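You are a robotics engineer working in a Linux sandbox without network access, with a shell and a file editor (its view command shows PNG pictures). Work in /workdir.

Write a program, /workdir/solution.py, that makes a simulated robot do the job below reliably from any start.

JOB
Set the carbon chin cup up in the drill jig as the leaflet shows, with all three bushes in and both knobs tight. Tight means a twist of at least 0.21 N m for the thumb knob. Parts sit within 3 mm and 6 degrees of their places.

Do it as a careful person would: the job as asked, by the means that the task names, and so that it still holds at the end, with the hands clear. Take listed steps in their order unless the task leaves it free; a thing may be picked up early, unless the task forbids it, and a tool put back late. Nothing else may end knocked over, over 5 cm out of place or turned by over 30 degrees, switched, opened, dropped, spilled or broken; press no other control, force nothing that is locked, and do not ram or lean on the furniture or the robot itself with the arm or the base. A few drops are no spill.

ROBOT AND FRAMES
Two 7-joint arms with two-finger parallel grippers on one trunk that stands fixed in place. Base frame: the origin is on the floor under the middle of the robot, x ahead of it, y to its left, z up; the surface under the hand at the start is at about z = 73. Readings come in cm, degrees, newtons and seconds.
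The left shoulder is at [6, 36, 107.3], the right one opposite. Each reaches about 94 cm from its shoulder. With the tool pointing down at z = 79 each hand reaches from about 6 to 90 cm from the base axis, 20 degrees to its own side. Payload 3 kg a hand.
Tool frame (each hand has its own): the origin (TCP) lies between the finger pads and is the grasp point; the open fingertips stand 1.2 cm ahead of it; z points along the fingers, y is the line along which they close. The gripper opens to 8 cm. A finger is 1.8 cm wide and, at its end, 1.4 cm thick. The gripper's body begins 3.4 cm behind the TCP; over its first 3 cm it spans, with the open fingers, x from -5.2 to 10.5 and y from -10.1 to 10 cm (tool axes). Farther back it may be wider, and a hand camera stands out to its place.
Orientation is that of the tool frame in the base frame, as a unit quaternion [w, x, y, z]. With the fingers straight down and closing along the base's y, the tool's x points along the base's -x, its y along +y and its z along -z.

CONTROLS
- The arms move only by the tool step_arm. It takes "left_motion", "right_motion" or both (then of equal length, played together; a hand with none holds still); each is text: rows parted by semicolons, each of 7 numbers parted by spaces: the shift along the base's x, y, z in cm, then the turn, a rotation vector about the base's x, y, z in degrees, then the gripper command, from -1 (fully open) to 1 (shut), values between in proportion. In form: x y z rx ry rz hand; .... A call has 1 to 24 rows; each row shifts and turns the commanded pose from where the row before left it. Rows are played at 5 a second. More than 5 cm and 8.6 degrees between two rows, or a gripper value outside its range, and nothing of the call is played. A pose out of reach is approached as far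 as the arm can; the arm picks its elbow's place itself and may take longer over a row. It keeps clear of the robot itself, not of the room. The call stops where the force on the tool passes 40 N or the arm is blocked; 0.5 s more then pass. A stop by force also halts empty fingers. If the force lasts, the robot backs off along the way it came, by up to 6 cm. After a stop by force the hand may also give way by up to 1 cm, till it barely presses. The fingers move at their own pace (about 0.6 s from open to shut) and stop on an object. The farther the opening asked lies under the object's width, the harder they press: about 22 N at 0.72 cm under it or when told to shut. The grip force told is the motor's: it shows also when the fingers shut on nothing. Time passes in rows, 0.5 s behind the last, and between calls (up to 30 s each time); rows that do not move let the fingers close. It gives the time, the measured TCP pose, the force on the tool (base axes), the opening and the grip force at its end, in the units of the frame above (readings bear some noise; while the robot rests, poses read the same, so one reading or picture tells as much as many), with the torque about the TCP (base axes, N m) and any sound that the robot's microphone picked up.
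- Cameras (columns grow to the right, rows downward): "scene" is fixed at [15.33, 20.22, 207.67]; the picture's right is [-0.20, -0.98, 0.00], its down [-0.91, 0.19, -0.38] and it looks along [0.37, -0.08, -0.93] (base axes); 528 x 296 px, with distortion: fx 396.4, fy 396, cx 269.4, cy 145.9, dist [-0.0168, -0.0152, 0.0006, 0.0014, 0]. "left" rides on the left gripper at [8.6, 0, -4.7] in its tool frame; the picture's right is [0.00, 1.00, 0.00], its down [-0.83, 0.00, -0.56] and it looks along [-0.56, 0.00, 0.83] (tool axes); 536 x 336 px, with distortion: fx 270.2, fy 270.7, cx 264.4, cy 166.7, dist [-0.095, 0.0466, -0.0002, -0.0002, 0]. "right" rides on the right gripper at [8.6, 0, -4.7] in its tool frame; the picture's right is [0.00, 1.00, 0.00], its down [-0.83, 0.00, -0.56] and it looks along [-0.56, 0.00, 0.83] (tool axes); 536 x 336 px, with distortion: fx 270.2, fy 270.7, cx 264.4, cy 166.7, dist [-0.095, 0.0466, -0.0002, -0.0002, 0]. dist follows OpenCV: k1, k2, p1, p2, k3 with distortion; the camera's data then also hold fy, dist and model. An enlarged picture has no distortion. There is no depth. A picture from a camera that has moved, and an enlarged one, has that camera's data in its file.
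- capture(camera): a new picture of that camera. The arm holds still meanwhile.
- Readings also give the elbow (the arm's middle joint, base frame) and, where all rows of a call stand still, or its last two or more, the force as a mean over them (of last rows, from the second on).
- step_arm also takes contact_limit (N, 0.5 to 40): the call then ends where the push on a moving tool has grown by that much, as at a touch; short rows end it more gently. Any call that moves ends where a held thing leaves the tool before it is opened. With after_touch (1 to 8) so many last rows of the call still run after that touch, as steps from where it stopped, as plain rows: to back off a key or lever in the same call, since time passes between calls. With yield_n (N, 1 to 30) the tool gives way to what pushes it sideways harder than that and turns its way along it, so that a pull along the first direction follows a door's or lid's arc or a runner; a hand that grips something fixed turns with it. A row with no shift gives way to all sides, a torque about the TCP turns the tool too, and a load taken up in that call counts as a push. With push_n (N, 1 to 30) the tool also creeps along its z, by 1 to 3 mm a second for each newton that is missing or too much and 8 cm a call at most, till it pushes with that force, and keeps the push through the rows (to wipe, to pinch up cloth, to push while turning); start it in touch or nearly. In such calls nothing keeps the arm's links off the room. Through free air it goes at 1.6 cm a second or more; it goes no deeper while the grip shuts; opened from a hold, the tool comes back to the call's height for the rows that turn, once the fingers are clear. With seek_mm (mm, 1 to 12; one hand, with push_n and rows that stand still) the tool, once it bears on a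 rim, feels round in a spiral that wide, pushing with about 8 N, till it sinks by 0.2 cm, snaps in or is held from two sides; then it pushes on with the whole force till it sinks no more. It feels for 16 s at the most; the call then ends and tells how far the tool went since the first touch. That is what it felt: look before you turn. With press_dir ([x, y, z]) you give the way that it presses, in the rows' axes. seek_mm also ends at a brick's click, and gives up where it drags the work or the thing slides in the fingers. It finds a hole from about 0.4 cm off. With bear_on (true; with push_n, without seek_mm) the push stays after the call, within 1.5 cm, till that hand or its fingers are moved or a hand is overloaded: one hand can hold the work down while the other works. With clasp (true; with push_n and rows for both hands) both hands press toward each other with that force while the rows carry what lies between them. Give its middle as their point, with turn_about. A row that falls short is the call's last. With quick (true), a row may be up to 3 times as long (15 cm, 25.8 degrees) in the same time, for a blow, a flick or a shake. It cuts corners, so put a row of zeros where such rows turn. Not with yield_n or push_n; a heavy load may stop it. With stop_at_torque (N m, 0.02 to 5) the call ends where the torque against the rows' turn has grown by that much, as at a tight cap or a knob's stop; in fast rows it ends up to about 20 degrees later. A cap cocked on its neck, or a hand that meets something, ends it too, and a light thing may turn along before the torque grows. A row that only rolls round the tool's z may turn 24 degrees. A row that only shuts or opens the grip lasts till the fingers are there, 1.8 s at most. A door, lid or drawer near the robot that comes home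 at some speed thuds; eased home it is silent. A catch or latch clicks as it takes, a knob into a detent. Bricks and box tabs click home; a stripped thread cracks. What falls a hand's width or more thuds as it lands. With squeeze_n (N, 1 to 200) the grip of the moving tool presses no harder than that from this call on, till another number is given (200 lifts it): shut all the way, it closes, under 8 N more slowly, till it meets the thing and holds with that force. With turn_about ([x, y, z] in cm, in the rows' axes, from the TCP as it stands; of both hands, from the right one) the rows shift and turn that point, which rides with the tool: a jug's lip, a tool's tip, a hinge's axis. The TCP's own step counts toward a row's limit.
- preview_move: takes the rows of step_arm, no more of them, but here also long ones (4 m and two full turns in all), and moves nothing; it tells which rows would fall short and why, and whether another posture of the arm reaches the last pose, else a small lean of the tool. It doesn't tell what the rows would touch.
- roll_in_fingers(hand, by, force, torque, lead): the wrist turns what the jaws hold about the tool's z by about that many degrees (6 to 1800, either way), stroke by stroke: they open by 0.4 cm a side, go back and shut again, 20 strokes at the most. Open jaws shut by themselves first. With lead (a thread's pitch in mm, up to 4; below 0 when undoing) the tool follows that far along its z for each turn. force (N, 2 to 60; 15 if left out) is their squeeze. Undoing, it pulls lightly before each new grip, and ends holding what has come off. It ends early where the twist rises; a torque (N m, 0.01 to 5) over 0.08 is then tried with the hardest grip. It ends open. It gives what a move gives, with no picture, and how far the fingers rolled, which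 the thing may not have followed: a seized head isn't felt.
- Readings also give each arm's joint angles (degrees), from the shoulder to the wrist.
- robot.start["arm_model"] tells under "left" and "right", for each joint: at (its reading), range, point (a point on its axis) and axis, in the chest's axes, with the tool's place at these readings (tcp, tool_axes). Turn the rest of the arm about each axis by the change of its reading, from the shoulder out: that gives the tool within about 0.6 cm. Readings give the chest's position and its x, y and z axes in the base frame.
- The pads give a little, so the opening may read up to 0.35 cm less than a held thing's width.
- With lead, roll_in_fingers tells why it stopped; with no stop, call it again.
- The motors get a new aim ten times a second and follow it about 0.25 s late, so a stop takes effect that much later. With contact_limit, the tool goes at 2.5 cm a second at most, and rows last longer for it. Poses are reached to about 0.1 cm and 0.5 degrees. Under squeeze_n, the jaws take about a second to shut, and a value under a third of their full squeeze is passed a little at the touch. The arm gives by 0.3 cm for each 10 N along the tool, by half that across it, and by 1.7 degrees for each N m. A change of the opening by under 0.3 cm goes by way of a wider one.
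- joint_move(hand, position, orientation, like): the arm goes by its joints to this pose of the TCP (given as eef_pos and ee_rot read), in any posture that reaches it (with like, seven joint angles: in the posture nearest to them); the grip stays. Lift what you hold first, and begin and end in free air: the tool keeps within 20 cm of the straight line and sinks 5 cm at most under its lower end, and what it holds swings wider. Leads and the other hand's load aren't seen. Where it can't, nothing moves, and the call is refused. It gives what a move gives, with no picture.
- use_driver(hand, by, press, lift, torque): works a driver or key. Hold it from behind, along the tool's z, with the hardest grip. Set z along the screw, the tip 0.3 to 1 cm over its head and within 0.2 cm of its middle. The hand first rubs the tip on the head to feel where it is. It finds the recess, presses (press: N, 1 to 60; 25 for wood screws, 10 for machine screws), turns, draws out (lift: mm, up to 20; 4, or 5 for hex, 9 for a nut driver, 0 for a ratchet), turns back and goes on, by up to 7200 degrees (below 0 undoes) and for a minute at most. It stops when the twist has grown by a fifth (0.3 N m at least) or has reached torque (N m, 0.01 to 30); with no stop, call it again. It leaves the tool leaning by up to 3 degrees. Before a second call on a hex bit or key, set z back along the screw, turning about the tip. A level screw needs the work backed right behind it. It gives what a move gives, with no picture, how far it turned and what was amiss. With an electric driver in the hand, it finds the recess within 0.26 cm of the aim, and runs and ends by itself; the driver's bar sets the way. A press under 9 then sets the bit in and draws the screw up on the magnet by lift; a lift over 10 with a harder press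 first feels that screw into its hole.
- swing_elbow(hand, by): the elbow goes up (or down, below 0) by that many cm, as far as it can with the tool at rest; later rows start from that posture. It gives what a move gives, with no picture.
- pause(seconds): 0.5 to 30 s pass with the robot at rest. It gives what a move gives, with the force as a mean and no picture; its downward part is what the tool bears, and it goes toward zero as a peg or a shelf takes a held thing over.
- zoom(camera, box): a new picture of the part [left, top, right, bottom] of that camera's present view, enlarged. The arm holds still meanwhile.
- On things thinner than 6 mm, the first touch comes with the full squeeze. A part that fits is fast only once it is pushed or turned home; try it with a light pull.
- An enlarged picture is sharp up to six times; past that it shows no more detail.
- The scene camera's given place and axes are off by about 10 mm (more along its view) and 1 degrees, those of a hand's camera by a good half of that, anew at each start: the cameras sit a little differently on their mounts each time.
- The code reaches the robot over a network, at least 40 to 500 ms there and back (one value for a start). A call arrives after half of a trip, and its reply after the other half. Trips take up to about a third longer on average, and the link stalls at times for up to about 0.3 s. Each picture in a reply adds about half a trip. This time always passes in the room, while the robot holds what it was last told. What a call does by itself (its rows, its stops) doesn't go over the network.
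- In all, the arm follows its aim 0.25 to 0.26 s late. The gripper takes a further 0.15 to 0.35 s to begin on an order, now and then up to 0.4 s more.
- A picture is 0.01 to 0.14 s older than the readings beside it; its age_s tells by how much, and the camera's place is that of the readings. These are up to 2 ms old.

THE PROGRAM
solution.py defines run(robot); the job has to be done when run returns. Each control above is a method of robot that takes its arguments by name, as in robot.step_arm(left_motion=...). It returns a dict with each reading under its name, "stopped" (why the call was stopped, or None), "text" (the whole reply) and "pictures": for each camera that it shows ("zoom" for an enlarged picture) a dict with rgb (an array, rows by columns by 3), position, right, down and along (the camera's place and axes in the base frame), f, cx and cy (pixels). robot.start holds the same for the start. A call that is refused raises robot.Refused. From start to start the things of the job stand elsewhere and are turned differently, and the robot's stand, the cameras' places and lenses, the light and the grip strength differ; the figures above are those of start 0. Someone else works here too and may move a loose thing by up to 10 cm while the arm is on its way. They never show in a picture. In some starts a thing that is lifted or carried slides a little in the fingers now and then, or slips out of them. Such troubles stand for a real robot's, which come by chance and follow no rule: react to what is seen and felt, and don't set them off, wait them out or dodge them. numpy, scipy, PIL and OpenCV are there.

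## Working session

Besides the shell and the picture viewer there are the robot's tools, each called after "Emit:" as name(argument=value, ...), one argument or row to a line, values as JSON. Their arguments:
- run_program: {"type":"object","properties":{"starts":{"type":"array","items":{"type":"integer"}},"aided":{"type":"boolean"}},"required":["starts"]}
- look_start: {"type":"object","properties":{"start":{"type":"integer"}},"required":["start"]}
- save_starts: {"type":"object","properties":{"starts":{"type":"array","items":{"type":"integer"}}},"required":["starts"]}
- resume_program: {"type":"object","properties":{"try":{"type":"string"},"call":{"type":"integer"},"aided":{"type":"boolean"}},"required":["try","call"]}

Start 0 reads:
t: 0.0
left_eef_pos: [54.86, 24.63, 100.52]
left_ee_rot: [0.0, 0.0, 1.0, 0.0]
left_contact_force: [-0.2, 0.1, -0.7]
left_moment: [-0.03, -0.04, -0.03]
left_gripper_width: 7.99
left_grasp_force: 0.1
left_joint angles: [5.8, -3.1, 7.2, 132.6, 0.5, 50.5, 12.7]
left_elbow: [12.0, 34.26, 139.06]
right_eef_pos: [55.93, -27.2, 98.74]
right_ee_rot: [0.0, 0.0, 1.0, 0.0]
right_contact_force: [-0.3, 0.0, -0.3]
right_moment: [-0.01, 0.0, 0.01]
right_gripper_width: 8.01
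right_grasp_force: 0.1
right_joint angles: [5.5, -0.8, 4.4, 132.8, 0.1, 48.0, 9.9]
right_elbow: [13.66, -34.55, 139.3]
chest position: [0.01, -0.01, 107.3]
chest axes: [[1.0, 0.0004, 0.0], [-0.0004, 1.0, 0.0], [0.0, 0.0, 1.0]]
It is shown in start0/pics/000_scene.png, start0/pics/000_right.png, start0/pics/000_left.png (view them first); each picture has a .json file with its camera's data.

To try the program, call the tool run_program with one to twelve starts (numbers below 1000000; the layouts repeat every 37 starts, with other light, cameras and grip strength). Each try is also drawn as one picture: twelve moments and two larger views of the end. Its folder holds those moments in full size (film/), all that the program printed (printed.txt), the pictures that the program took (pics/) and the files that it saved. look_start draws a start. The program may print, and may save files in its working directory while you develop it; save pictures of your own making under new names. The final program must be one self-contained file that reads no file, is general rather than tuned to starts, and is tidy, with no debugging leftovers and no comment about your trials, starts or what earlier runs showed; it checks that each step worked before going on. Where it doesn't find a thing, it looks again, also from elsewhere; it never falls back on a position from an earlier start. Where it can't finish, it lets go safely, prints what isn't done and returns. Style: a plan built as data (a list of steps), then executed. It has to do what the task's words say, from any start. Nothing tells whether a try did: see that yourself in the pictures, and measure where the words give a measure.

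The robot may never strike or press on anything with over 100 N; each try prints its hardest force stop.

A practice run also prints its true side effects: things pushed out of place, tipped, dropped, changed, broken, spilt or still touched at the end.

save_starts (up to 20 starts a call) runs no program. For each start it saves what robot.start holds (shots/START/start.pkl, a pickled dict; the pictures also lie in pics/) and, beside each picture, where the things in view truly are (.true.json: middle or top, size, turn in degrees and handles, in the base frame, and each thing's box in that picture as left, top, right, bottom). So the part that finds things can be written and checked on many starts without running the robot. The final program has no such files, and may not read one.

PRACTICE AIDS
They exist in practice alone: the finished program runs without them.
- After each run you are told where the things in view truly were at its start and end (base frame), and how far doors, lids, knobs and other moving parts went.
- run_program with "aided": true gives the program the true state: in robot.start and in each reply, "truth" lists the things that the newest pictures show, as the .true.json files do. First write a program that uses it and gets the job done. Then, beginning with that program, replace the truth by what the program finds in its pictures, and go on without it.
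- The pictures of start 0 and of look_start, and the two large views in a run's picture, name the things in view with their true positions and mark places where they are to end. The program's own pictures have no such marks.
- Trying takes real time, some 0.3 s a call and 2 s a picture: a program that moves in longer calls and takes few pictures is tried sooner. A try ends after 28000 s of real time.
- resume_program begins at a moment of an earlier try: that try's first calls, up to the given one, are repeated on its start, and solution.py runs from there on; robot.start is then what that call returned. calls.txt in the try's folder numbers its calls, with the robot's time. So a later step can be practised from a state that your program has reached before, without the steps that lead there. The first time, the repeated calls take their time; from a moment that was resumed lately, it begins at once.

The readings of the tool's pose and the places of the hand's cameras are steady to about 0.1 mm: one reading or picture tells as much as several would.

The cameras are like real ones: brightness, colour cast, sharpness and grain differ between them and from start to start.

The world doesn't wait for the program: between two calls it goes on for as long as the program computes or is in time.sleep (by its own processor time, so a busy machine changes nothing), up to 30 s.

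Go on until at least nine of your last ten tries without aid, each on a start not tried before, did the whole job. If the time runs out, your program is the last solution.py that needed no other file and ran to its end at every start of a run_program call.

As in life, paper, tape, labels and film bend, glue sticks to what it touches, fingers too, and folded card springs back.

```bash
cd /workdir; ls -laR . | head -50; cat start0/pics/*.json; nproc; free -g; python3 --version
```

```text
.:
total 16
drwxr-xr-x  4 agent agent 4096 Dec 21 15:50 .
drwxr-xr-x 22 root  root  4096 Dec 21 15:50 ..
drwxr-xr-x  2 agent agent 4096 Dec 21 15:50 pics
drwxr-xr-x  3 agent agent 4096 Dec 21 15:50 start0

./pics:
total 8
drwxr-xr-x 2 agent agent 4096 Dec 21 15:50 .
drwxr-xr-x 4 agent agent 4096 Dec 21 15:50 ..

./start0:
total 12
drwxr-xr-x 3 agent agent 4096 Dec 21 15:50 .
drwxr-xr-x 4 agent agent 4096 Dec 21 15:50 ..
drwxr-xr-x 2 agent agent 4096 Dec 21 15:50 pics

./start0/pics:
total 672
drwxr-xr-x 2 agent agent   4096 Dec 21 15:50 .
drwxr-xr-x 3 agent agent   4096 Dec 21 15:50 ..
-rw-r--r-- 1 agent agent    269 Jan  1  1970 000_left.json
-rw-r--r-- 1 agent agent 239700 Jan  1  1970 000_left.png
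-rw-r--r-- 1 agent agent    274 Jan  1  1970 000_right.json
-rw-r--r-- 1 agent agent 209023 Jan  1  1970 000_right.png
-rw-r--r-- 1 agent agent    275 Jan  1  1970 000_scene.json
-rw-r--r-- 1 agent agent 211253 Jan  1  1970 000_scene.png
{"position": [46.33, 24.65, 105.18], "right": [-0.0019, 1.0, -0.0], "down": [0.8266, 0.0016, 0.5628], "along": [0.5628, 0.001, -0.8266], "f": 270.2, "cx": 264.4, "cy": 166.7, "fy": 270.7, "dist": [-0.095, 0.0466, -0.0002, -0.0002, 0], "model": "radial", "age_s": 0.031}{"position": [47.44, -27.22, 103.62], "right": [-0.0023, 1.0, -0.0001], "down": [0.8264, 0.0019, 0.5632], "along": [0.5632, 0.0012, -0.8264], "f": 270.2, "cx": 264.4, "cy": 166.7, "fy": 270.7, "dist": [-0.095, 0.0466, -0.0002, -0.0002, 0], "model": "radial", "age_s": 0.032}{"position": [15.33, 20.22, 207.67], "right": [-0.2005, -0.9797, 0.0], "down": [-0.9067, 0.1856, -0.3787], "along": [0.371, -0.0759, -0.9255], "f": 396.4, "cx": 269.4, "cy": 145.9, "fy": 396.0, "dist": [-0.0168, -0.0152, 0.0006, 0.0014, 0], "model": "radial", "age_s": 0.094}2
               total        used        free      shared  buff/cache   available
Mem:               3           0           3           0           0           3
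Swap:              0           0           0
Python 3.13.15
```

View /workdir/start0/pics/000_scene.png

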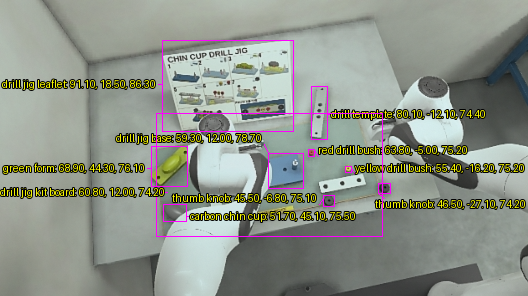

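View /workdir/start0/pics/000_right.png

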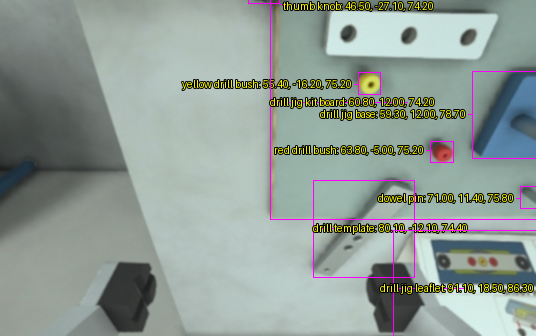

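View /workdir/start0/pics/000_left.png

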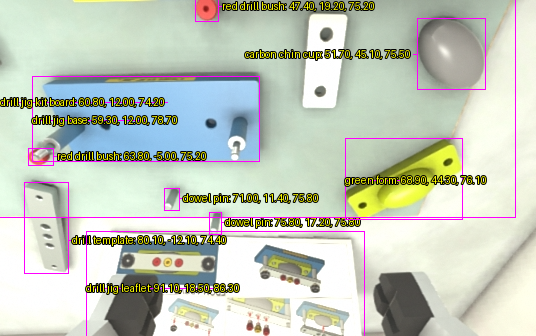

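Emit:
save_starts(
  starts=[0,1,2,3,4,5,6,7,8,9,10,11,12,13,14,15,16,17,18,19],
)

```text
shots/0: start.pkl, pics/000_scene.true.json, pics/000_right.true.json, pics/000_left.true.json
shots/1: start.pkl, pics/000_scene.true.json, pics/000_right.true.json, pics/000_left.true.json
shots/2: start.pkl, pics/000_scene.true.json, pics/000_right.true.json, pics/000_left.true.json
shots/3: start.pkl, pics/000_scene.true.json, pics/000_right.true.json, pics/000_left.true.json
shots/4: start.pkl, pics/000_scene.true.json, pics/000_right.true.json, pics/000_left.true.json
shots/5: start.pkl, pics/000_scene.true.json, pics/000_right.true.json, pics/000_left.true.json
shots/6: start.pkl, pics/000_scene.true.json, pics/000_right.true.json, pics/000_left.true.json
shots/7: start.pkl, pics/000_scene.true.json, pics/000_right.true.json, pics/000_left.true.json
shots/8: start.pkl, pics/000_scene.true.json, pics/000_right.true.json, pics/000_left.true.json
shots/9: start.pkl, pics/000_scene.true.json, pics/000_right.true.json, pics/000_left.true.json
shots/10: start.pkl, pics/000_scene.true.json, pics/000_right.true.json, pics/000_left.true.json
shots/11: start.pkl, pics/000_scene.true.json, pics/000_right.true.json, pics/000_left.true.json
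shots/12: start.pkl, pics/000_scene.true.json, pics/000_right.true.json, pics/000_left.true.json
shots/13: start.pkl, pics/000_scene.true.json, pics/000_right.true.json, pics/000_left.true.json
shots/14: start.pkl, pics/000_scene.true.json, pics/000_right.true.json, pics/000_left.true.json
shots/15: start.pkl, pics/000_scene.true.json, pics/000_right.true.json, pics/000_left.true.json
shots/16: start.pkl, pics/000_scene.true.json, pics/000_right.true.json, pics/000_left.true.json
shots/17: start.pkl, pics/000_scene.true.json, pics/000_right.true.json, pics/000_left.true.json
shots/18: start.pkl, pics/000_scene.true.json, pics/000_right.true.json, pics/000_left.true.json
shots/19: start.pkl, pics/000_scene.true.json, pics/000_right.true.json, pics/000_left.true.json
```

```bash
cd /workdir; cat > solution.py <<'E'
import numpy as np
def run(robot):
    s=robot.start
    print({k:(v if k not in('pictures',) else list(v)) for k,v in s.items()})
    r=robot.zoom(camera="scene",box=[160,38,300,135])
    r=robot.zoom(camera="scene",box=[160,40,240,90])
    r=robot.zoom(camera="scene",box=[220,40,300,90])
    r=robot.zoom(camera="scene",box=[160,80,240,130])
    r=robot.zoom(camera="scene",box=[220,80,300,130])
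    print(r['text'])
    print({k:(v if k!='rgb' else v.shape) for k,v in r['pictures']['zoom'].items()})
E
```

```text
(no output)
```

Emit:
run_program(
  starts=[0],
  aided=true,
)

```text
start 0: the program ran to its end; ended at 0 s after 5 calls; force stops 0; side effects: none; picture: runs/002_start0/film.png
truly, at the start (base frame, cm): dowel pin middle [75.8, 17.2, 75.8], turned -167.0 degrees; dowel pin middle [71.0, 11.4, 75.8], turned -171.0 degrees; green form middle [68.9, 44.3, 76.1], turned 126.0 degrees; carbon chin cup middle [51.7, 45.1, 75.5], turned -131.0 degrees; drill template middle [80.1, -12.1, 74.4], turned 159.0 degrees; red drill bush middle [63.8, -5.0, 75.2], turned 138.0 degrees; yellow drill bush middle [55.4, -16.2, 75.2], turned 137.0 degrees; red drill bush middle [47.4, 19.2, 75.2], turned -70.0 degrees; thumb knob middle [46.5, -27.1, 74.2], turned -81.0 degrees; thumb knob middle [45.5, -6.8, 75.1], turned 50.0 degrees; drill jig base middle [59.3, 12.0, 78.7], turned -90.0 degrees; drill jig kit board middle [60.8, 12.0, 74.2], turned -90.0 degrees; drill jig leaflet middle [91.1, 18.5, 86.3], turned -93.0 degrees
truly, at the end (base frame, cm): dowel pin middle [75.8, 17.2, 75.8], turned -167.0 degrees; dowel pin middle [71.0, 11.4, 75.8], turned -171.0 degrees; green form middle [68.9, 44.3, 76.1], turned 126.0 degrees; carbon chin cup middle [51.7, 45.1, 75.5], turned -131.0 degrees; drill template middle [80.1, -12.1, 74.4], turned 159.0 degrees; red drill bush middle [63.8, -5.0, 75.2], turned 138.0 degrees; yellow drill bush middle [55.4, -16.2, 75.2], turned 137.0 degrees; red drill bush middle [47.4, 19.2, 75.2], turned -70.0 degrees; thumb knob middle [46.5, -27.1, 74.2], turned -81.0 degrees; thumb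 knob middle [45.5, -6.8, 75.1], turned 50.0 degrees; drill jig base middle [59.3, 12.0, 78.7], turned -90.0 degrees; drill jig kit board middle [60.8, 12.0, 74.2], turned -90.0 degrees; drill jig leaflet middle [91.1, 18.5, 86.3], turned -93.0 degrees
 2.5], 'yaw': -70.0, 'tilt': 0, 'foot_top_z': [74.0, 76.5]}, {'name': 'thumb knob', 'centre': [46.5, -27.1, 74.2], 'size': [3.3, 3.1, 2.2], 'yaw': -81.0, 'tilt': 6, 'foot_top_z': [72.9, 75.5]}, {'name': 'thumb knob', 'centre': [45.5, -6.8, 75.1], 'size': [3.3, 3.1, 2.2], 'yaw': 50.0, 'tilt': 0, 'foot_top_z': [74.0, 76.2]}, {'name': 'drill jig base', 'centre': [59.3, 12.0, 78.7], 'size': [24.0, 10.0, 9.5], 'yaw': -90.0, 'tilt': 0, 'foot_top_z': [74.0, 83.5]}, {'name': 'drill jig kit board', 'centre': [60.8, 12.0, 74.2], 'size': [76.0, 32.0, 2.4], 'yaw': -90.0, 'tilt': 0, 'foot_top_z': [73.0, 75.4]}, {'name': 'drill jig leaflet', 'centre': [91.1, 18.5, 86.3], 'size': [42.0, 19.3, 26.5], 'yaw': -93.0, 'tilt': 0, 'foot_top_z': [73.0, 99.5]}], 'pictures': ['scene', 'right', 'left'], 'arm_model': {'left': {'at': [5.85, -3.12, 7.22, 132.64, 0.51, 50.46, 12.75], 'range': [[-164.0, 164.0], [-99.0, 99.0], [-164.0, 164.0], [6.0, 174.0], [-164.0, 164.0], [-33.0, 179.0], [-209.0, 119.0]], 'point': [[6.0, 36.0, 0.0], [6.0, 36.0, 0.0], [4.29, 36.18, 31.55], [12.31, 34.31, 32.0], [46.3, 26.56, 13.91], [46.3, 26.56, 13.91], [54.89, 24.62, 3.21]], 'axis': [[0.0, 0.0, -1.0], [0.1019, 0.9948, 0.0], [0.0542, -0.0055, -0.9985], [0.2259, 0.9741, 0.0068], [-0.7522, 0.1699, 0.6367], [0.2204, 0.9754, 0.0], [0.0, 0.0, 1.0]], 'slides': [False, False, False, False, False, False, False], 'tcp': [54.89, 24.62, -6.79], 'tool_axes': [[-1.0, -0.0003, 0.0], [-0.0003, 1.0, 0.0], [0.0, 0.0, -1.0]]}, 'right': {'at': [5.52, -0.79, 4.44, 132.76, 0.08, 48.02, 9.88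], 'range': [[-164.0, 164.0], [-99.0, 99.0], [-164.0, 164.0], [6.0, 174.0], [-164.0, 164.0], [-33.0, 179.0], [-209.0, 119.0]], 'point': [[6.0, -36.0, 0.0], [6.0, -36.0, 0.0], [5.57, -36.04, 31.6], [13.69, -34.62, 31.71], [47.25, -28.75, 12.16], [47.25, -28.75, 12.16], [55.92, -27.23, 1.46]], 'axis': [[0.0, 0.0, 1.0], [-0.0962, 0.9954, 0.0], [-0.0137, -0.0013, 0.9999], [-0.1729, 0.9849, -0.0011], [0.7324, 0.1279, -0.6688], [-0.172, 0.9851, 0.0], [0.0001, 0.0, -1.0]], 'slides': [False, False, False, False, False, False, False], 'tcp': [55.92, -27.23, -8.54], 'tool_axes': [[-1.0, -0.0005, -0.0001], [-0.0005, 1.0, 0.0], [0.0001, 0.0, -1.0]]}}}
5.91 times; it has an f, cx and cy of its own
{'position': array([ 15.33,  20.22, 207.67]), 'right': array([-0.2005, -0.9797,  0.    ]), 'down': array([-0.9067,  0.1856, -0.3787]), 'along': array([ 0.371 , -0.0759, -0.9255]), 'f': 2344.0, 'cx': 319.7, 'cy': 390.3, 'age_s': 0.085, 'rgb': (296, 528, 3)}
```

```bash
cd /workdir; ls -R runs | head -50; cat runs/002_start0/printed.txt; cat runs/002_start0/calls.txt; cat shots/0/pics/000_scene.true.json
```

```text
runs:
002_start0

runs/002_start0:
calls.txt
film
film.png
pics
printed.txt
solution.py

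runs/002_start0/film:
00_0s.png
01_0s.png
02_0s.png
03_0s.png
04_0s.png
05_0s.png
06_0s.png
07_0s.png
08_0s.png
09_0s.png
10_0s.png
11_0s.png

runs/002_start0/pics:
000_left.json
000_left.png
000_right.json
000_right.png
000_scene.json
000_scene.png
001_zoom.json
001_zoom.png
002_zoom.json
002_zoom.png
003_zoom.json
003_zoom.png
004_zoom.json
004_zoom.png
005_zoom.json
005_zoom.png
{'stopped': None, 'text': 't: 0.0\nleft_eef_pos: [54.86, 24.63, 100.52]\nleft_ee_rot: [0.0, 0.0, 1.0, 0.0]\nleft_contact_force: [-0.2, 0.1, -0.7]\nleft_moment: [-0.03, -0.04, -0.03]\nleft_gripper_width: 7.99\nleft_grasp_force: 0.1\nleft_joint angles: [5.8, -3.1, 7.2, 132.6, 0.5, 50.5, 12.7]\nleft_elbow: [12.0, 34.26, 139.06]\nright_eef_pos: [55.93, -27.2, 98.74]\nright_ee_rot: [0.0, 0.0, 1.0, 0.0]\nright_contact_force: [-0.3, 0.0, -0.3]\nright_moment: [-0.01, 0.0, 0.01]\nright_gripper_width: 8.01\nright_grasp_force: 0.1\nright_joint angles: [5.5, -0.8, 4.4, 132.8, 0.1, 48.0, 9.9]\nright_elbow: [13.66, -34.55, 139.3]\nchest position: [0.01, -0.01, 107.3]\nchest axes: [[1.0, 0.0004, 0.0], [-0.0004, 1.0, 0.0], [0.0, 0.0, 1.0]]', 't': 0.0, 'left_eef_pos': [54.86, 24.63, 100.52], 'left_ee_rot': [0.0, 0.0, 1.0, 0.0], 'left_contact_force': [-0.2, 0.1, -0.7], 'left_moment': [-0.03, -0.04, -0.03], 'left_gripper_width': 7.99, 'left_grasp_force': 0.1, 'left_joint angles': [5.8, -3.1, 7.2, 132.6, 0.5, 50.5, 12.7], 'left_elbow': [12.0, 34.26, 139.06], 'right_eef_pos': [55.93, -27.2, 98.74], 'right_ee_rot': [0.0, 0.0, 1.0, 0.0], 'right_contact_force': [-0.3, 0.0, -0.3], 'right_moment': [-0.01, 0.0, 0.01], 'right_gripper_width': 8.01, 'right_grasp_force': 0.1, 'right_joint angles': [5.5, -0.8, 4.4, 132.8, 0.1, 48.0, 9.9], 'right_elbow': [13.66, -34.55, 139.3], 'chest position': [0.01, -0.01, 107.3], 'chest axes':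 [[1.0, 0.0004, 0.0], [-0.0004, 1.0, 0.0], [0.0, 0.0, 1.0]], 'truth': [{'name': 'dowel pin', 'centre': [75.8, 17.2, 75.8], 'size': [1.2, 1.2, 3.6], 'yaw': -167.0, 'tilt': 0, 'foot_top_z': [74.0, 77.6]}, {'name': 'dowel pin', 'centre': [71.0, 11.4, 75.8], 'size': [1.2, 1.2, 3.6], 'yaw': -171.0, 'tilt': 0, 'foot_top_z': [74.0, 77.6]}, {'name': 'green form', 'centre': [68.9, 44.3, 76.1], 'size': [15.6, 5.4, 4.3], 'yaw': 126.0, 'tilt': 0, 'foot_top_z': [74.0, 78.3]}, {'name': 'carbon chin cup', 'centre': [51.7, 45.1, 75.5], 'size': [9.1, 5.0, 3.0], 'yaw': -131.0, 'tilt': 0, 'foot_top_z': [74.0, 77.0]}, {'name': 'drill template', 'centre': [80.1, -12.1, 74.4], 'size': [22.8, 3.8, 1.2], 'yaw': 159.0, 'tilt': 4, 'foot_top_z': [73.0, 75.7]}, {'name': 'red drill bush', 'centre': [63.8, -5.0, 75.2], 'size': [2.0, 1.9, 2.5], 'yaw': 138.0, 'tilt': 0, 'foot_top_z': [74.0, 76.5]}, {'name': 'yellow drill bush', 'centre': [55.4, -16.2, 75.2], 'size': [2.0, 1.9, 2.5], 'yaw': 137.0, 'tilt': 0, 'foot_top_z': [74.0, 76.5]}, {'name': 'red drill bush', 'centre': [47.4, 19.2, 75.2], 'size': [2.0, 1.9, 2.5], 'yaw': -70.0, 'tilt': 0, 'foot_top_z': [74.0, 76.5]}, {'name': 'thumb knob', 'centre': [46.5, -27.1, 74.2], 'size': [3.3, 3.1, 2.2], 'yaw': -81.0, 'tilt': 6, 'foot_top_z': [72.9, 75.5]}, {'name': 'thumb knob', 'centre': [45.5, -6.8, 75.1], 'size': [3.3, 3.1, 2.2], 'yaw': 50.0, 'tilt': 0, 'foot_top_z': [74.0, 76.2]}, {'name': 'drill jig base', 'centre': [59.3, 12.0, 78.7], 'size': [24.0, 10.0, 9.5], 'yaw': -90.0, 'tilt': 0, 'foot_top_z': [74.0, 83.5]}, {'name': 'drill jig kit board', 'centre': [60.8, 12.0, 74.2], 'size': [76.0, 32.0, 2.4], 'yaw': -90.0, 'tilt': 0, 'foot_top_z': [73.0, 75.4]}, {'name': 'drill jig leaflet', 'centre': [91.1, 18.5, 86.3], 'size': [42.0, 19.3, 26.5], 'yaw': -93.0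, 'tilt': 0, 'foot_top_z': [73.0, 99.5]}], 'pictures': ['scene', 'right', 'left'], 'arm_model': {'left': {'at': [5.85, -3.12, 7.22, 132.64, 0.51, 50.46, 12.75], 'range': [[-164.0, 164.0], [-99.0, 99.0], [-164.0, 164.0], [6.0, 174.0], [-164.0, 164.0], [-33.0, 179.0], [-209.0, 119.0]], 'point': [[6.0, 36.0, 0.0], [6.0, 36.0, 0.0], [4.29, 36.18, 31.55], [12.31, 34.31, 32.0], [46.3, 26.56, 13.91], [46.3, 26.56, 13.91], [54.89, 24.62, 3.21]], 'axis': [[0.0, 0.0, -1.0], [0.1019, 0.9948, 0.0], [0.0542, -0.0055, -0.9985], [0.2259, 0.9741, 0.0068], [-0.7522, 0.1699, 0.6367], [0.2204, 0.9754, 0.0], [0.0, 0.0, 1.0]], 'slides': [False, False, False, False, False, False, False], 'tcp': [54.89, 24.62, -6.79], 'tool_axes': [[-1.0, -0.0003, 0.0], [-0.0003, 1.0, 0.0], [0.0, 0.0, -1.0]]}, 'right': {'at': [5.52, -0.79, 4.44, 132.76, 0.08, 48.02, 9.88], 'range': [[-164.0, 164.0], [-99.0, 99.0], [-164.0, 164.0], [6.0, 174.0], [-164.0, 164.0], [-33.0, 179.0], [-209.0, 119.0]], 'point': [[6.0, -36.0, 0.0], [6.0, -36.0, 0.0], [5.57, -36.04, 31.6], [13.69, -34.62, 31.71], [47.25, -28.75, 12.16], [47.25, -28.75, 12.16], [55.92, -27.23, 1.46]], 'axis': [[0.0, 0.0, 1.0], [-0.0962, 0.9954, 0.0], [-0.0137, -0.0013, 0.9999], [-0.1729, 0.9849, -0.0011], [0.7324, 0.1279, -0.6688], [-0.172, 0.9851, 0.0], [0.0001, 0.0, -1.0]], 'slides': [False, False, False, False, False, False, False], 'tcp': [55.92, -27.23, -8.54], 'tool_axes': [[-1.0, -0.0005, -0.0001], [-0.0005, 1.0, 0.0], [0.0001, 0.0, -1.0]]}}}
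5.91 times; it has an f, cx and cy of its own
{'position': array([ 15.33,  20.22, 207.67]), 'right': array([-0.2005, -0.9797,  0.    ]), 'down': array([-0.9067,  0.1856, -0.3787]), 'along': array([ 0.371 , -0.0759, -0.9255]), 'f': 2344.0, 'cx': 319.7, 'cy': 390.3, 'age_s': 0.085, 'rgb': (296, 528, 3)}
1 0.1 s zoom
2 0.1 s zoom
3 0.2 s zoom
4 0.3 s zoom
5 0.4 s zoom
{"time_s": 0.0, "things": [{"name": "dowel pin", "centre": [75.8, 17.2, 75.8], "size": [1.2, 1.2, 3.6], "yaw": -167.0, "tilt": 0, "foot_top_z": [74.0, 77.6]}, {"name": "dowel pin", "centre": [71.0, 11.4, 75.8], "size": [1.2, 1.2, 3.6], "yaw": -171.0, "tilt": 0, "foot_top_z": [74.0, 77.6]}, {"name": "green form", "centre": [68.9, 44.3, 76.1], "size": [15.6, 5.4, 4.3], "yaw": 126.0, "tilt": 0, "foot_top_z": [74.0, 78.3], "box": [151, 146, 187, 186]}, {"name": "carbon chin cup", "centre": [51.7, 45.1, 75.5], "size": [9.1, 5.0, 3.0], "yaw": -131.0, "tilt": 0, "foot_top_z": [74.0, 77.0], "box": [163, 204, 186, 221]}, {"name": "drill template", "centre": [80.1, -12.1, 74.4], "size": [22.8, 3.8, 1.2], "yaw": 159.0, "tilt": 4, "foot_top_z": [73.0, 75.7], "box": [311, 86, 327, 139]}, {"name": "red drill bush", "centre": [63.8, -5.0, 75.2], "size": [2.0, 1.9, 2.5], "yaw": 138.0, "tilt": 0, "foot_top_z": [74.0, 76.5], "box": [308, 149, 314, 156]}, {"name": "yellow drill bush", "centre": [55.4, -16.2, 75.2], "size": [2.0, 1.9, 2.5], "yaw": 137.0, "tilt": 0, "foot_top_z": [74.0, 76.5], "box": [345, 166, 351, 172]}, {"name": "red drill bush", "centre": [47.4, 19.2, 75.2], "size": [2.0, 1.9, 2.5], "yaw": -70.0, "tilt": 0, "foot_top_z": [74.0, 76.5]}, {"name": "thumb knob", "centre": [46.5, -27.1, 74.2], "size": [3.3, 3.1, 2.2], "yaw": -81.0, "tilt": 6, "foot_top_z": [72.9, 75.5], "box": [378, 183, 390, 193]}, {"name": "thumb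 knob", "centre": [45.5, -6.8, 75.1], "size": [3.3, 3.1, 2.2], "yaw": 50.0, "tilt": 0, "foot_top_z": [74.0, 76.2], "box": [323, 195, 334, 206]}, {"name": "drill jig base", "centre": [59.3, 12.0, 78.7], "size": [24.0, 10.0, 9.5], "yaw": -90.0, "tilt": 0, "foot_top_z": [74.0, 83.5], "box": [268, 153, 303, 188]}, {"name": "drill jig kit board", "centre": [60.8, 12.0, 74.2], "size": [76.0, 32.0, 2.4], "yaw": -90.0, "tilt": 0, "foot_top_z": [73.0, 75.4], "box": [156, 113, 382, 236]}, {"name": "drill jig leaflet", "centre": [91.1, 18.5, 86.3], "size": [42.0, 19.3, 26.5], "yaw": -93.0, "tilt": 0, "foot_top_z": [73.0, 99.5], "box": [162, 40, 293, 131]}]}
```

View /workdir/runs/002_start0/film.png

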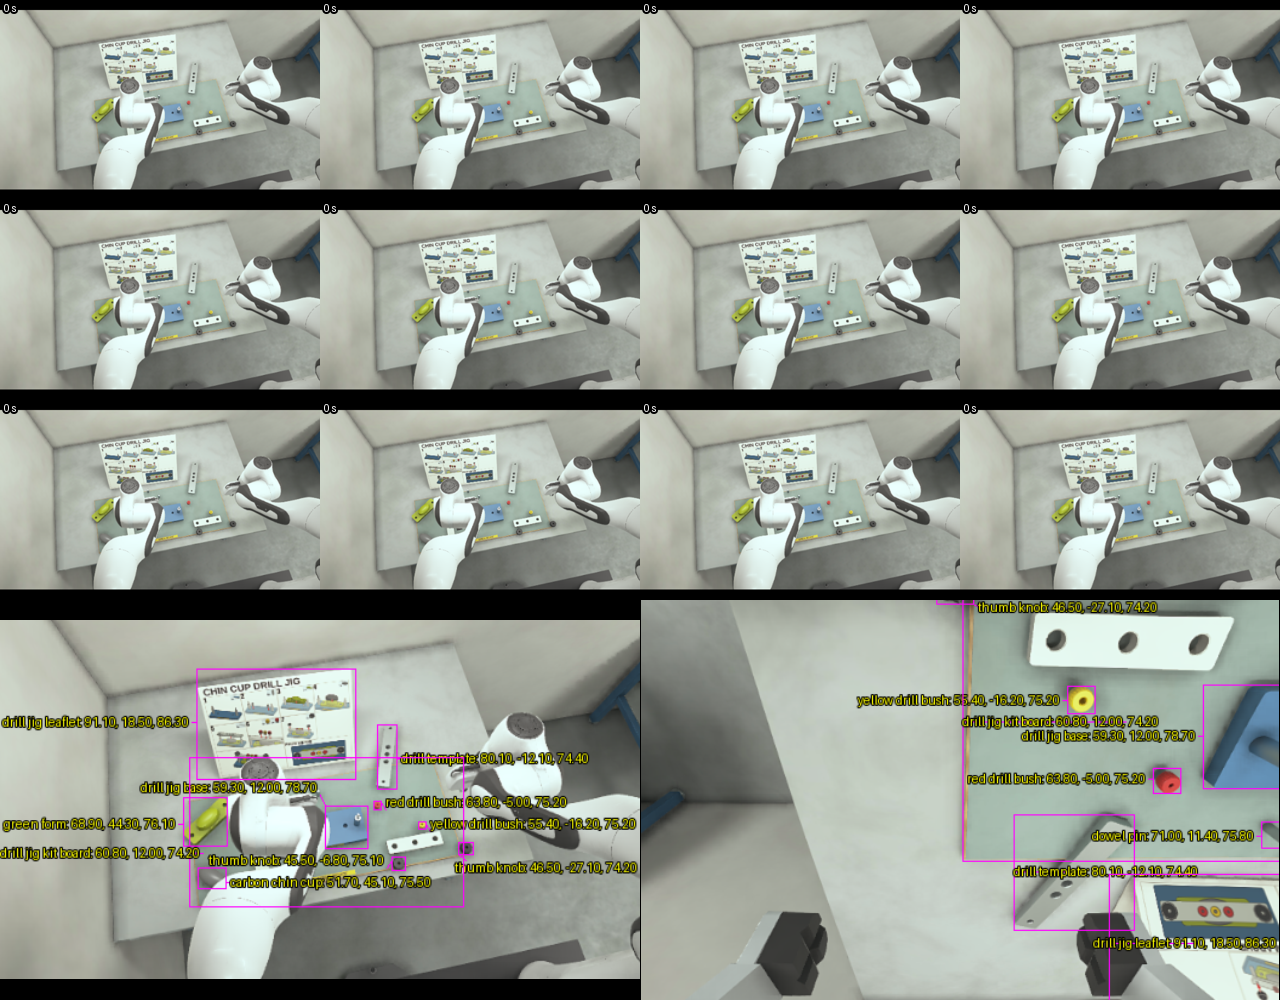

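```bash
cd /workdir; python3 -c "
from PIL import Image
ims=[Image.open(f'runs/002_start0/pics/00{i}_zoom.png') for i in (2,3,4,5)]
W=Image.new('RGB',(528*2,296*2))
for i,im in enumerate(ims): W.paste(im,((i%2)*528,(i//2)*296))
W=W.resize((1584,888),Image.LANCZOS)
W.save('pics/leaf.png')
"
```

```text
(no output)
```

View /workdir/pics/leaf.png

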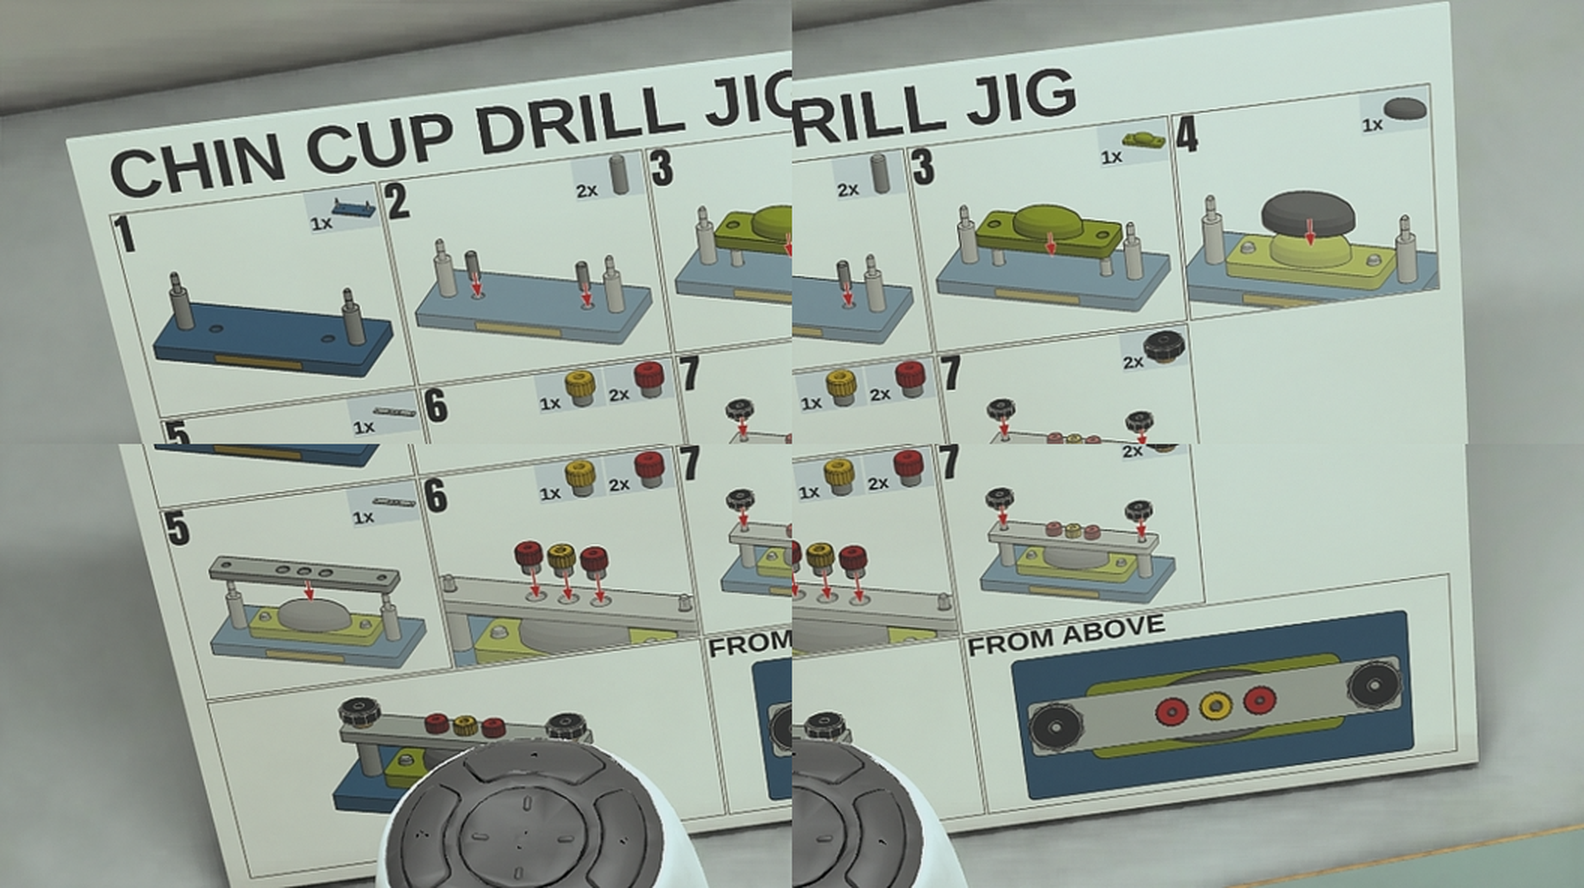

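```bash
cd /workdir; python3 -c "
from PIL import Image
for k in range(2):
  W=Image.new('RGB',(528*3,296*4))
  for j in range(12):
    i=k*12+j
    if i>19: break
    W.paste(Image.open(f'shots/{i}/pics/000_scene.png'),((j%3)*528,(j//3)*296))
  W.save(f'pics/scenes{k}.png')
"
python3 - <<'E'
import json,pickle
for i in range(20):
    d=pickle.load(open(f'/workdir/shots/{i}/start.pkl','rb'))
    T={}
    print('---',i,d['left_eef_pos'],d['right_eef_pos'],d['pictures']['scene']['position'], d['chest position'])
    t=json.load(open(f'/workdir/shots/{i}/pics/000_scene.true.json'))['things']
    print('; '.join(f"{x['name'].split()[-1] if 'bush' not in x['name'] else x['name'].split()[0]} {x['centre']} {x['yaw']:.0f}" + (f" TILT{x['tilt']}" if x['tilt'] else '') for x in t))
E
```

```text
--- 0 [54.86, 24.63, 100.52] [55.93, -27.2, 98.74] [ 15.33  20.22 207.67] [0.01, -0.01, 107.3]
pin [75.8, 17.2, 75.8] -167; pin [71.0, 11.4, 75.8] -171; form [68.9, 44.3, 76.1] 126; cup [51.7, 45.1, 75.5] -131; template [80.1, -12.1, 74.4] 159 TILT4; red [63.8, -5.0, 75.2] 138; yellow [55.4, -16.2, 75.2] 137; red [47.4, 19.2, 75.2] -70; knob [46.5, -27.1, 74.2] -81 TILT6; knob [45.5, -6.8, 75.1] 50; base [59.3, 12.0, 78.7] -90; board [60.8, 12.0, 74.2] -90; leaflet [91.1, 18.5, 86.3] -93
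--- 1 [62.66, 13.95, 102.18] [51.72, -22.76, 100.21] [  9.06 -65.9  185.7 ] [0.03, 0.01, 107.29]
pin [55.1, 2.0, 75.8] 57; pin [53.8, -12.6, 75.8] -36; form [77.2, 32.4, 76.1] 171; cup [72.9, 20.4, 75.5] -168; template [71.0, -24.2, 74.6] 175; red [71.1, -30.5, 75.2] 124; yellow [56.5, -1.6, 75.2] 89; red [68.0, -34.8, 75.2] -46; knob [56.1, -43.4, 74.1] 117; knob [47.0, -36.4, 74.1] 16; base [64.3, -3.0, 78.7] -90; board [65.8, -3.0, 74.2] -90
--- 2 [52.98, 35.55, 108.87] [40.76, -4.93, 107.52] [ 39.16  -1.93 180.03] [0.0, 0.01, 107.31]
pin [50.6, 35.5, 75.8] 100; pin [52.2, 17.6, 75.8] 154; form [68.3, 48.1, 76.1] 2; cup [71.2, 38.6, 75.5] 180; template [68.1, -15.5, 74.6] -86; red [55.3, -32.7, 73.9] -163 TILT90; yellow [72.3, 8.3, 75.2] -117; red [48.2, -25.0, 75.2] 120; knob [43.6, 14.5, 74.2] 146 TILT6; knob [75.1, -18.6, 75.1] -85; base [59.3, 12.0, 78.7] -90; board [60.8, 12.0, 74.2] -90
--- 3 [62.3, 28.62, 103.3] [60.66, -19.03, 100.3] [ 40.86 -46.33 162.39] [-0.01, -0.02, 107.3]
pin [82.7, 29.5, 75.8] 88; pin [55.4, 28.7, 75.8] -34; form [74.4, 44.3, 76.1] -84; cup [60.2, 36.6, 75.5] 26; template [75.9, -19.8, 74.6] 99; red [58.4, -33.6, 74.2] 50; yellow [52.0, -11.1, 73.9] -63 TILT90; red [53.9, -5.7, 74.2] 91; knob [55.4, -28.4, 75.1] 42; knob [67.4, -32.1, 74.2] 104 TILT6; base [69.3, 7.0, 78.7] -90; board [70.8, 7.0, 74.2] -90; leaflet [100.1, 18.4, 86.3] -92
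--- 4 [48.86, 17.35, 102.18] [52.98, -24.62, 99.04] [ -3.51 -70.2  111.51] [-0.0, -0.02, 107.29]
pin [55.1, 29.6, 75.8] -99; pin [56.3, 18.6, 75.8] -100; form [75.7, 12.9, 76.1] 73; cup [48.2, 4.7, 75.2] 109 TILT15; template [82.4, -29.2, 74.6] -164 TILT5; red [55.1, -3.1, 75.2] 21; yellow [62.2, -38.6, 75.2] 28; red [58.4, -43.1, 74.2] 117; knob [77.2, -20.8, 75.1] 97; knob [66.7, -20.6, 75.1] -148; base [64.3, -3.0, 78.7] -90; board [65.8, -3.0, 74.2] -90
--- 5 [52.02, 21.51, 99.31] [49.87, -23.28, 107.49] [ 21.1   -1.74 173.15] [0.0, 0.0, 107.31]
pin [45.8, 7.3, 74.8] 174; pin [51.3, 19.2, 75.8] -57; form [76.8, 33.6, 76.1] 87; cup [47.8, 27.1, 75.1] -91 TILT14; template [72.4, -16.1, 74.6] 12; red [76.7, 18.7, 75.2] -68; yellow [59.2, -23.3, 75.2] 178; red [59.3, -5.6, 75.2] -13; knob [73.3, 7.9, 75.1] 146; knob [65.4, -27.1, 74.2] -39 TILT6; base [64.3, 12.0, 78.7] -90; board [65.8, 12.0, 74.2] -90
--- 6 [63.76, 18.89, 99.06] [57.46, -34.9, 101.78] [ 29.42   5.34 181.48] [0.0, -0.01, 107.3]
pin [54.9, 18.7, 75.8] -43; pin [77.7, -6.3, 75.8] 69; form [81.7, 16.5, 76.1] 73; cup [71.7, 31.5, 75.5] 24; template [84.3, -28.3, 74.6] 36; red [58.2, -13.3, 75.2] -72; yellow [64.5, -23.0, 75.2] 36; red [56.8, -34.7, 75.2] 109; knob [60.5, -7.4, 75.1] 76; knob [82.5, -2.9, 75.1] 136; base [69.3, 2.0, 78.7] -90; board [70.8, 2.0, 74.2] -90; leaflet [101.7, 7.2, 86.3] -87
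--- 7 [53.24, 21.4, 108.14] [55.78, -23.87, 102.32] [ 52.94 -76.87 149.72] [-0.02, 0.01, 107.3]
pin [63.7, -13.3, 75.8] -67; form [65.0, 13.7, 76.1] 3; cup [64.4, 28.4, 75.5] -124; template [66.7, -37.7, 74.6] 177; red [68.3, 2.8, 75.2] -108; yellow [46.7, -17.0, 75.2] 61; red [37.8, -33.0, 74.2] -45; knob [38.7, -6.3, 74.2] 63 TILT6; knob [47.4, -40.3, 75.1] 6; base [54.3, -3.0, 78.7] -90; board [55.8, -3.0, 74.2] -90; leaflet [88.8, -5.9, 86.3] -76
--- 8 [58.61, 26.53, 104.64] [50.77, -16.22, 101.4] [  17.54 -101.49  120.23] [-0.0, 0.01, 107.32]
pin [83.7, 31.9, 75.8] 21; pin [50.7, 20.5, 74.8] 169; form [77.9, 43.2, 76.1] -154; cup [53.6, 8.2, 75.2] -86 TILT18; template [85.9, -21.1, 74.6] 172; red [78.3, 14.4, 75.2] -160; yellow [66.0, -22.8, 75.2] -105; red [56.7, -0.4, 75.2] 127; knob [71.1, -16.7, 75.1] 91; knob [54.9, -9.0, 75.1] -133; base [69.3, 7.0, 78.7] -90; board [70.8, 7.0, 74.2] -90
--- 9 [59.99, 12.95, 106.93] [53.68, -33.5, 107.28] [  6.85 -64.96 135.76] [0.0, -0.01, 107.3]
pin [61.3, 33.9, 75.8] -166; pin [72.3, 17.7, 75.8] -92; form [50.3, 31.5, 76.1] 175; cup [44.4, 22.5, 75.4] 2 TILT12; template [42.5, -16.9, 73.6] 90; red [72.3, -13.3, 75.2] 5; yellow [52.5, -39.5, 75.2] 32; red [60.8, -37.9, 75.2] -52; knob [43.7, -36.8, 74.2] 139 TILT6; knob [75.0, -23.2, 75.1] 26; base [59.3, -3.0, 78.7] -90; board [60.8, -3.0, 74.2] -90; leaflet [92.8, 1.1, 86.3] -99
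--- 10 [57.81, 32.63, 103.55] [48.36, -18.07, 108.63] [ 41.92 -63.19 150.62] [-0.0, 0.01, 107.3]
pin [72.8, 13.8, 75.8] -85; pin [47.2, 33.4, 75.8] 7; form [60.8, 36.9, 76.1] -171; cup [55.7, 49.0, 75.5] -53; template [69.4, -20.9, 74.6] -96; red [43.1, -7.2, 74.2] 162; yellow [43.5, 5.6, 74.2] 131; red [68.7, 4.8, 75.2] 135; knob [62.6, -23.8, 75.1] 165; knob [76.7, -8.0, 75.1] -86; base [59.3, 12.0, 78.7] -90; board [60.8, 12.0, 74.2] -90; leaflet [93.5, 16.1, 86.3] -88
--- 11 [50.67, 27.05, 101.99] [59.21, -14.26, 106.94] [  6.98 -87.21 162.16] [0.0, -0.01, 107.28]
pin [74.5, 3.3, 75.8] 160; pin [76.3, 26.5, 75.8] -101; form [77.5, 38.8, 76.1] 95; cup [48.2, 4.4, 75.2] -127 TILT12; template [77.0, -26.7, 74.6] -104; red [46.4, -6.0, 74.2] 12; yellow [77.8, 0.9, 75.2] 1; red [50.0, -12.2, 75.2] -24; knob [78.6, 10.8, 75.1] 26; knob [48.7, -29.5, 74.4] -71 TILT49; base [64.3, 7.0, 78.7] -90; board [65.8, 7.0, 74.2] -90
--- 12 [61.74, 17.72, 105.16] [49.61, -28.72, 105.87] [ 20.81 -57.52 189.28] [0.01, -0.0, 107.3]
pin [55.9, 13.4, 75.8] 86; pin [73.2, 6.9, 75.8] -131; form [79.4, 27.3, 76.1] 89; cup [53.7, 31.4, 75.5] -28; template [70.7, -20.3, 74.6] 138; red [47.0, -28.7, 74.2] -95; yellow [83.9, -17.8, 74.2] -14; red [57.9, -29.0, 75.2] 119; knob [53.0, -30.4, 75.1] 114; knob [47.6, -12.0, 74.1] -142; base [64.3, 7.0, 78.7] -90; board [65.8, 7.0, 74.2] -90
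--- 13 [57.52, 16.32, 109.0] [51.14, -29.0, 108.29] [ 34.93 -72.75 151.03] [-0.01, 0.0, 107.3]
pin [60.2, 23.4, 75.8] 81; pin [50.6, -15.9, 75.8] -26; form [71.0, 12.0, 76.1] -110; cup [47.5, 3.5, 75.5] 144; template [78.1, -33.6, 74.4] -70 TILT8; red [78.4, -9.6, 73.9] -90 TILT90; yellow [67.0, -33.3, 75.2] 109; red [46.4, -42.8, 74.2] -39; knob [57.9, -23.9, 75.1] 29; knob [64.8, -23.6, 75.1] 134; base [59.3, -3.0, 78.7] -90; board [60.8, -3.0, 74.2] -90; leaflet [89.8, 2.9, 86.3] -89
--- 14 [65.35, 24.14, 107.5] [45.06, -27.16, 100.7] [ 31.86  -6.01 180.07] [-0.0, 0.01, 107.28]
pin [49.2, 0.7, 74.8] 105; pin [54.3, 3.9, 75.8] -166; form [74.8, 29.9, 76.1] -102; cup [48.4, 26.4, 75.2] 94 TILT16; template [77.3, -29.6, 74.6] 0; red [52.4, -38.1, 74.2] -69; yellow [66.7, -22.0, 75.2] 132; red [47.5, -33.3, 74.2] 2; knob [47.4, -4.7, 74.1] -166; knob [84.3, -19.5, 74.1] -58; base [64.3, 2.0, 78.7] -90; board [65.8, 2.0, 74.2] -90; leaflet [96.3, 14.2, 86.3] -92
--- 15 [45.72, 27.12, 100.17] [48.92, -19.55, 107.42] [ 17.26 -16.11 211.31] [-0.0, 0.01, 107.29]
pin [48.3, 22.9, 74.8] -35; pin [46.6, 5.0, 74.8] 144; form [58.1, 39.6, 76.1] 27; cup [64.6, 27.6, 75.5] -95; template [76.3, -22.5, 74.6] -90; red [82.6, -22.4, 74.2] 135; yellow [56.2, -41.2, 74.3] -107 TILT180; red [74.1, 3.2, 75.2] -89; knob [51.0, 12.4, 75.1] -157; knob [48.1, -9.8, 74.1] -135; base [64.3, 2.0, 78.7] -90; board [65.8, 2.0, 74.2] -90
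--- 16 [57.02, 36.98, 108.55] [55.21, -11.63, 102.08] [ 31.65  22.35 179.2 ] [0.0, 0.01, 107.29]
pin [54.4, 19.6, 75.8] -127; pin [51.2, 19.6, 75.8] -164; form [73.9, 43.3, 76.1] 72; cup [55.3, 40.5, 75.5] 138; template [75.0, -9.3, 74.6] -100; red [67.3, -13.9, 75.2] 56; yellow [60.5, -9.6, 75.2] -47; red [77.7, -27.5, 75.2] -8; knob [47.6, 4.6, 74.1] -67; knob [76.7, 10.2, 75.1] -42; base [64.3, 7.0, 78.7] -90; board [65.8, 7.0, 74.2] -90
--- 17 [52.7, 36.88, 106.35] [63.5, -11.98, 108.96] [ 49.61 -60.63 152.54] [-0.0, 0.0, 107.31]
pin [68.9, 48.0, 75.8] 69; pin [54.9, -0.9, 75.8] -91; form [81.7, 47.5, 76.1] -96; cup [56.3, 40.1, 75.5] -56; template [67.2, -24.1, 74.6] 90; red [53.9, 6.1, 74.2] 160; yellow [56.3, -20.5, 75.2] 25; red [51.9, 16.1, 74.2] 134; knob [68.3, -4.3, 75.1] 37; knob [52.9, -8.5, 74.6] -121 TILT90; base [69.3, 12.0, 78.7] -90; board [70.8, 12.0, 74.2] -90
--- 18 [51.2, 36.98, 105.29] [48.31, -4.43, 101.38] [ 43.76 -33.49 167.33] [-0.01, 0.02, 107.32]
pin [76.0, 41.4, 75.8] 144; pin [54.1, 10.8, 74.8] 101; form [68.3, 56.5, 75.8] -178 TILT14; cup [68.3, 42.9, 75.5] 132; template [83.4, -13.4, 74.6] -113; red [68.7, -6.5, 75.2] -78; yellow [70.6, -2.9, 75.2] -26; red [83.6, 13.1, 75.2] 176; knob [59.2, 8.5, 75.1] 92; knob [62.5, -23.8, 74.6] -138 TILT90; base [69.3, 17.0, 78.7] -90; board [70.8, 17.0, 74.2] -90
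--- 19 [64.21, 23.65, 102.46] [62.64, -30.62, 103.14] [ 12.6  -53.77 134.07] [0.01, 0.01, 107.3]
pin [71.7, 18.5, 75.8] -179; pin [47.2, 22.8, 74.8] -83; form [70.0, 36.9, 76.1] -122; cup [53.7, 38.8, 75.5] 42; template [76.3, -22.5, 74.6] -90; red [54.2, 15.5, 75.2] -164; yellow [83.3, -21.6, 74.2] 176; red [81.4, -10.7, 75.2] 58; knob [48.8, 4.0, 74.2] 56 TILT6; knob [50.5, -11.0, 75.1] 81; base [64.3, 2.0, 78.7] -90; board [65.8, 2.0, 74.2] -90; leaflet [98.1, 8.5, 86.3] -91
```

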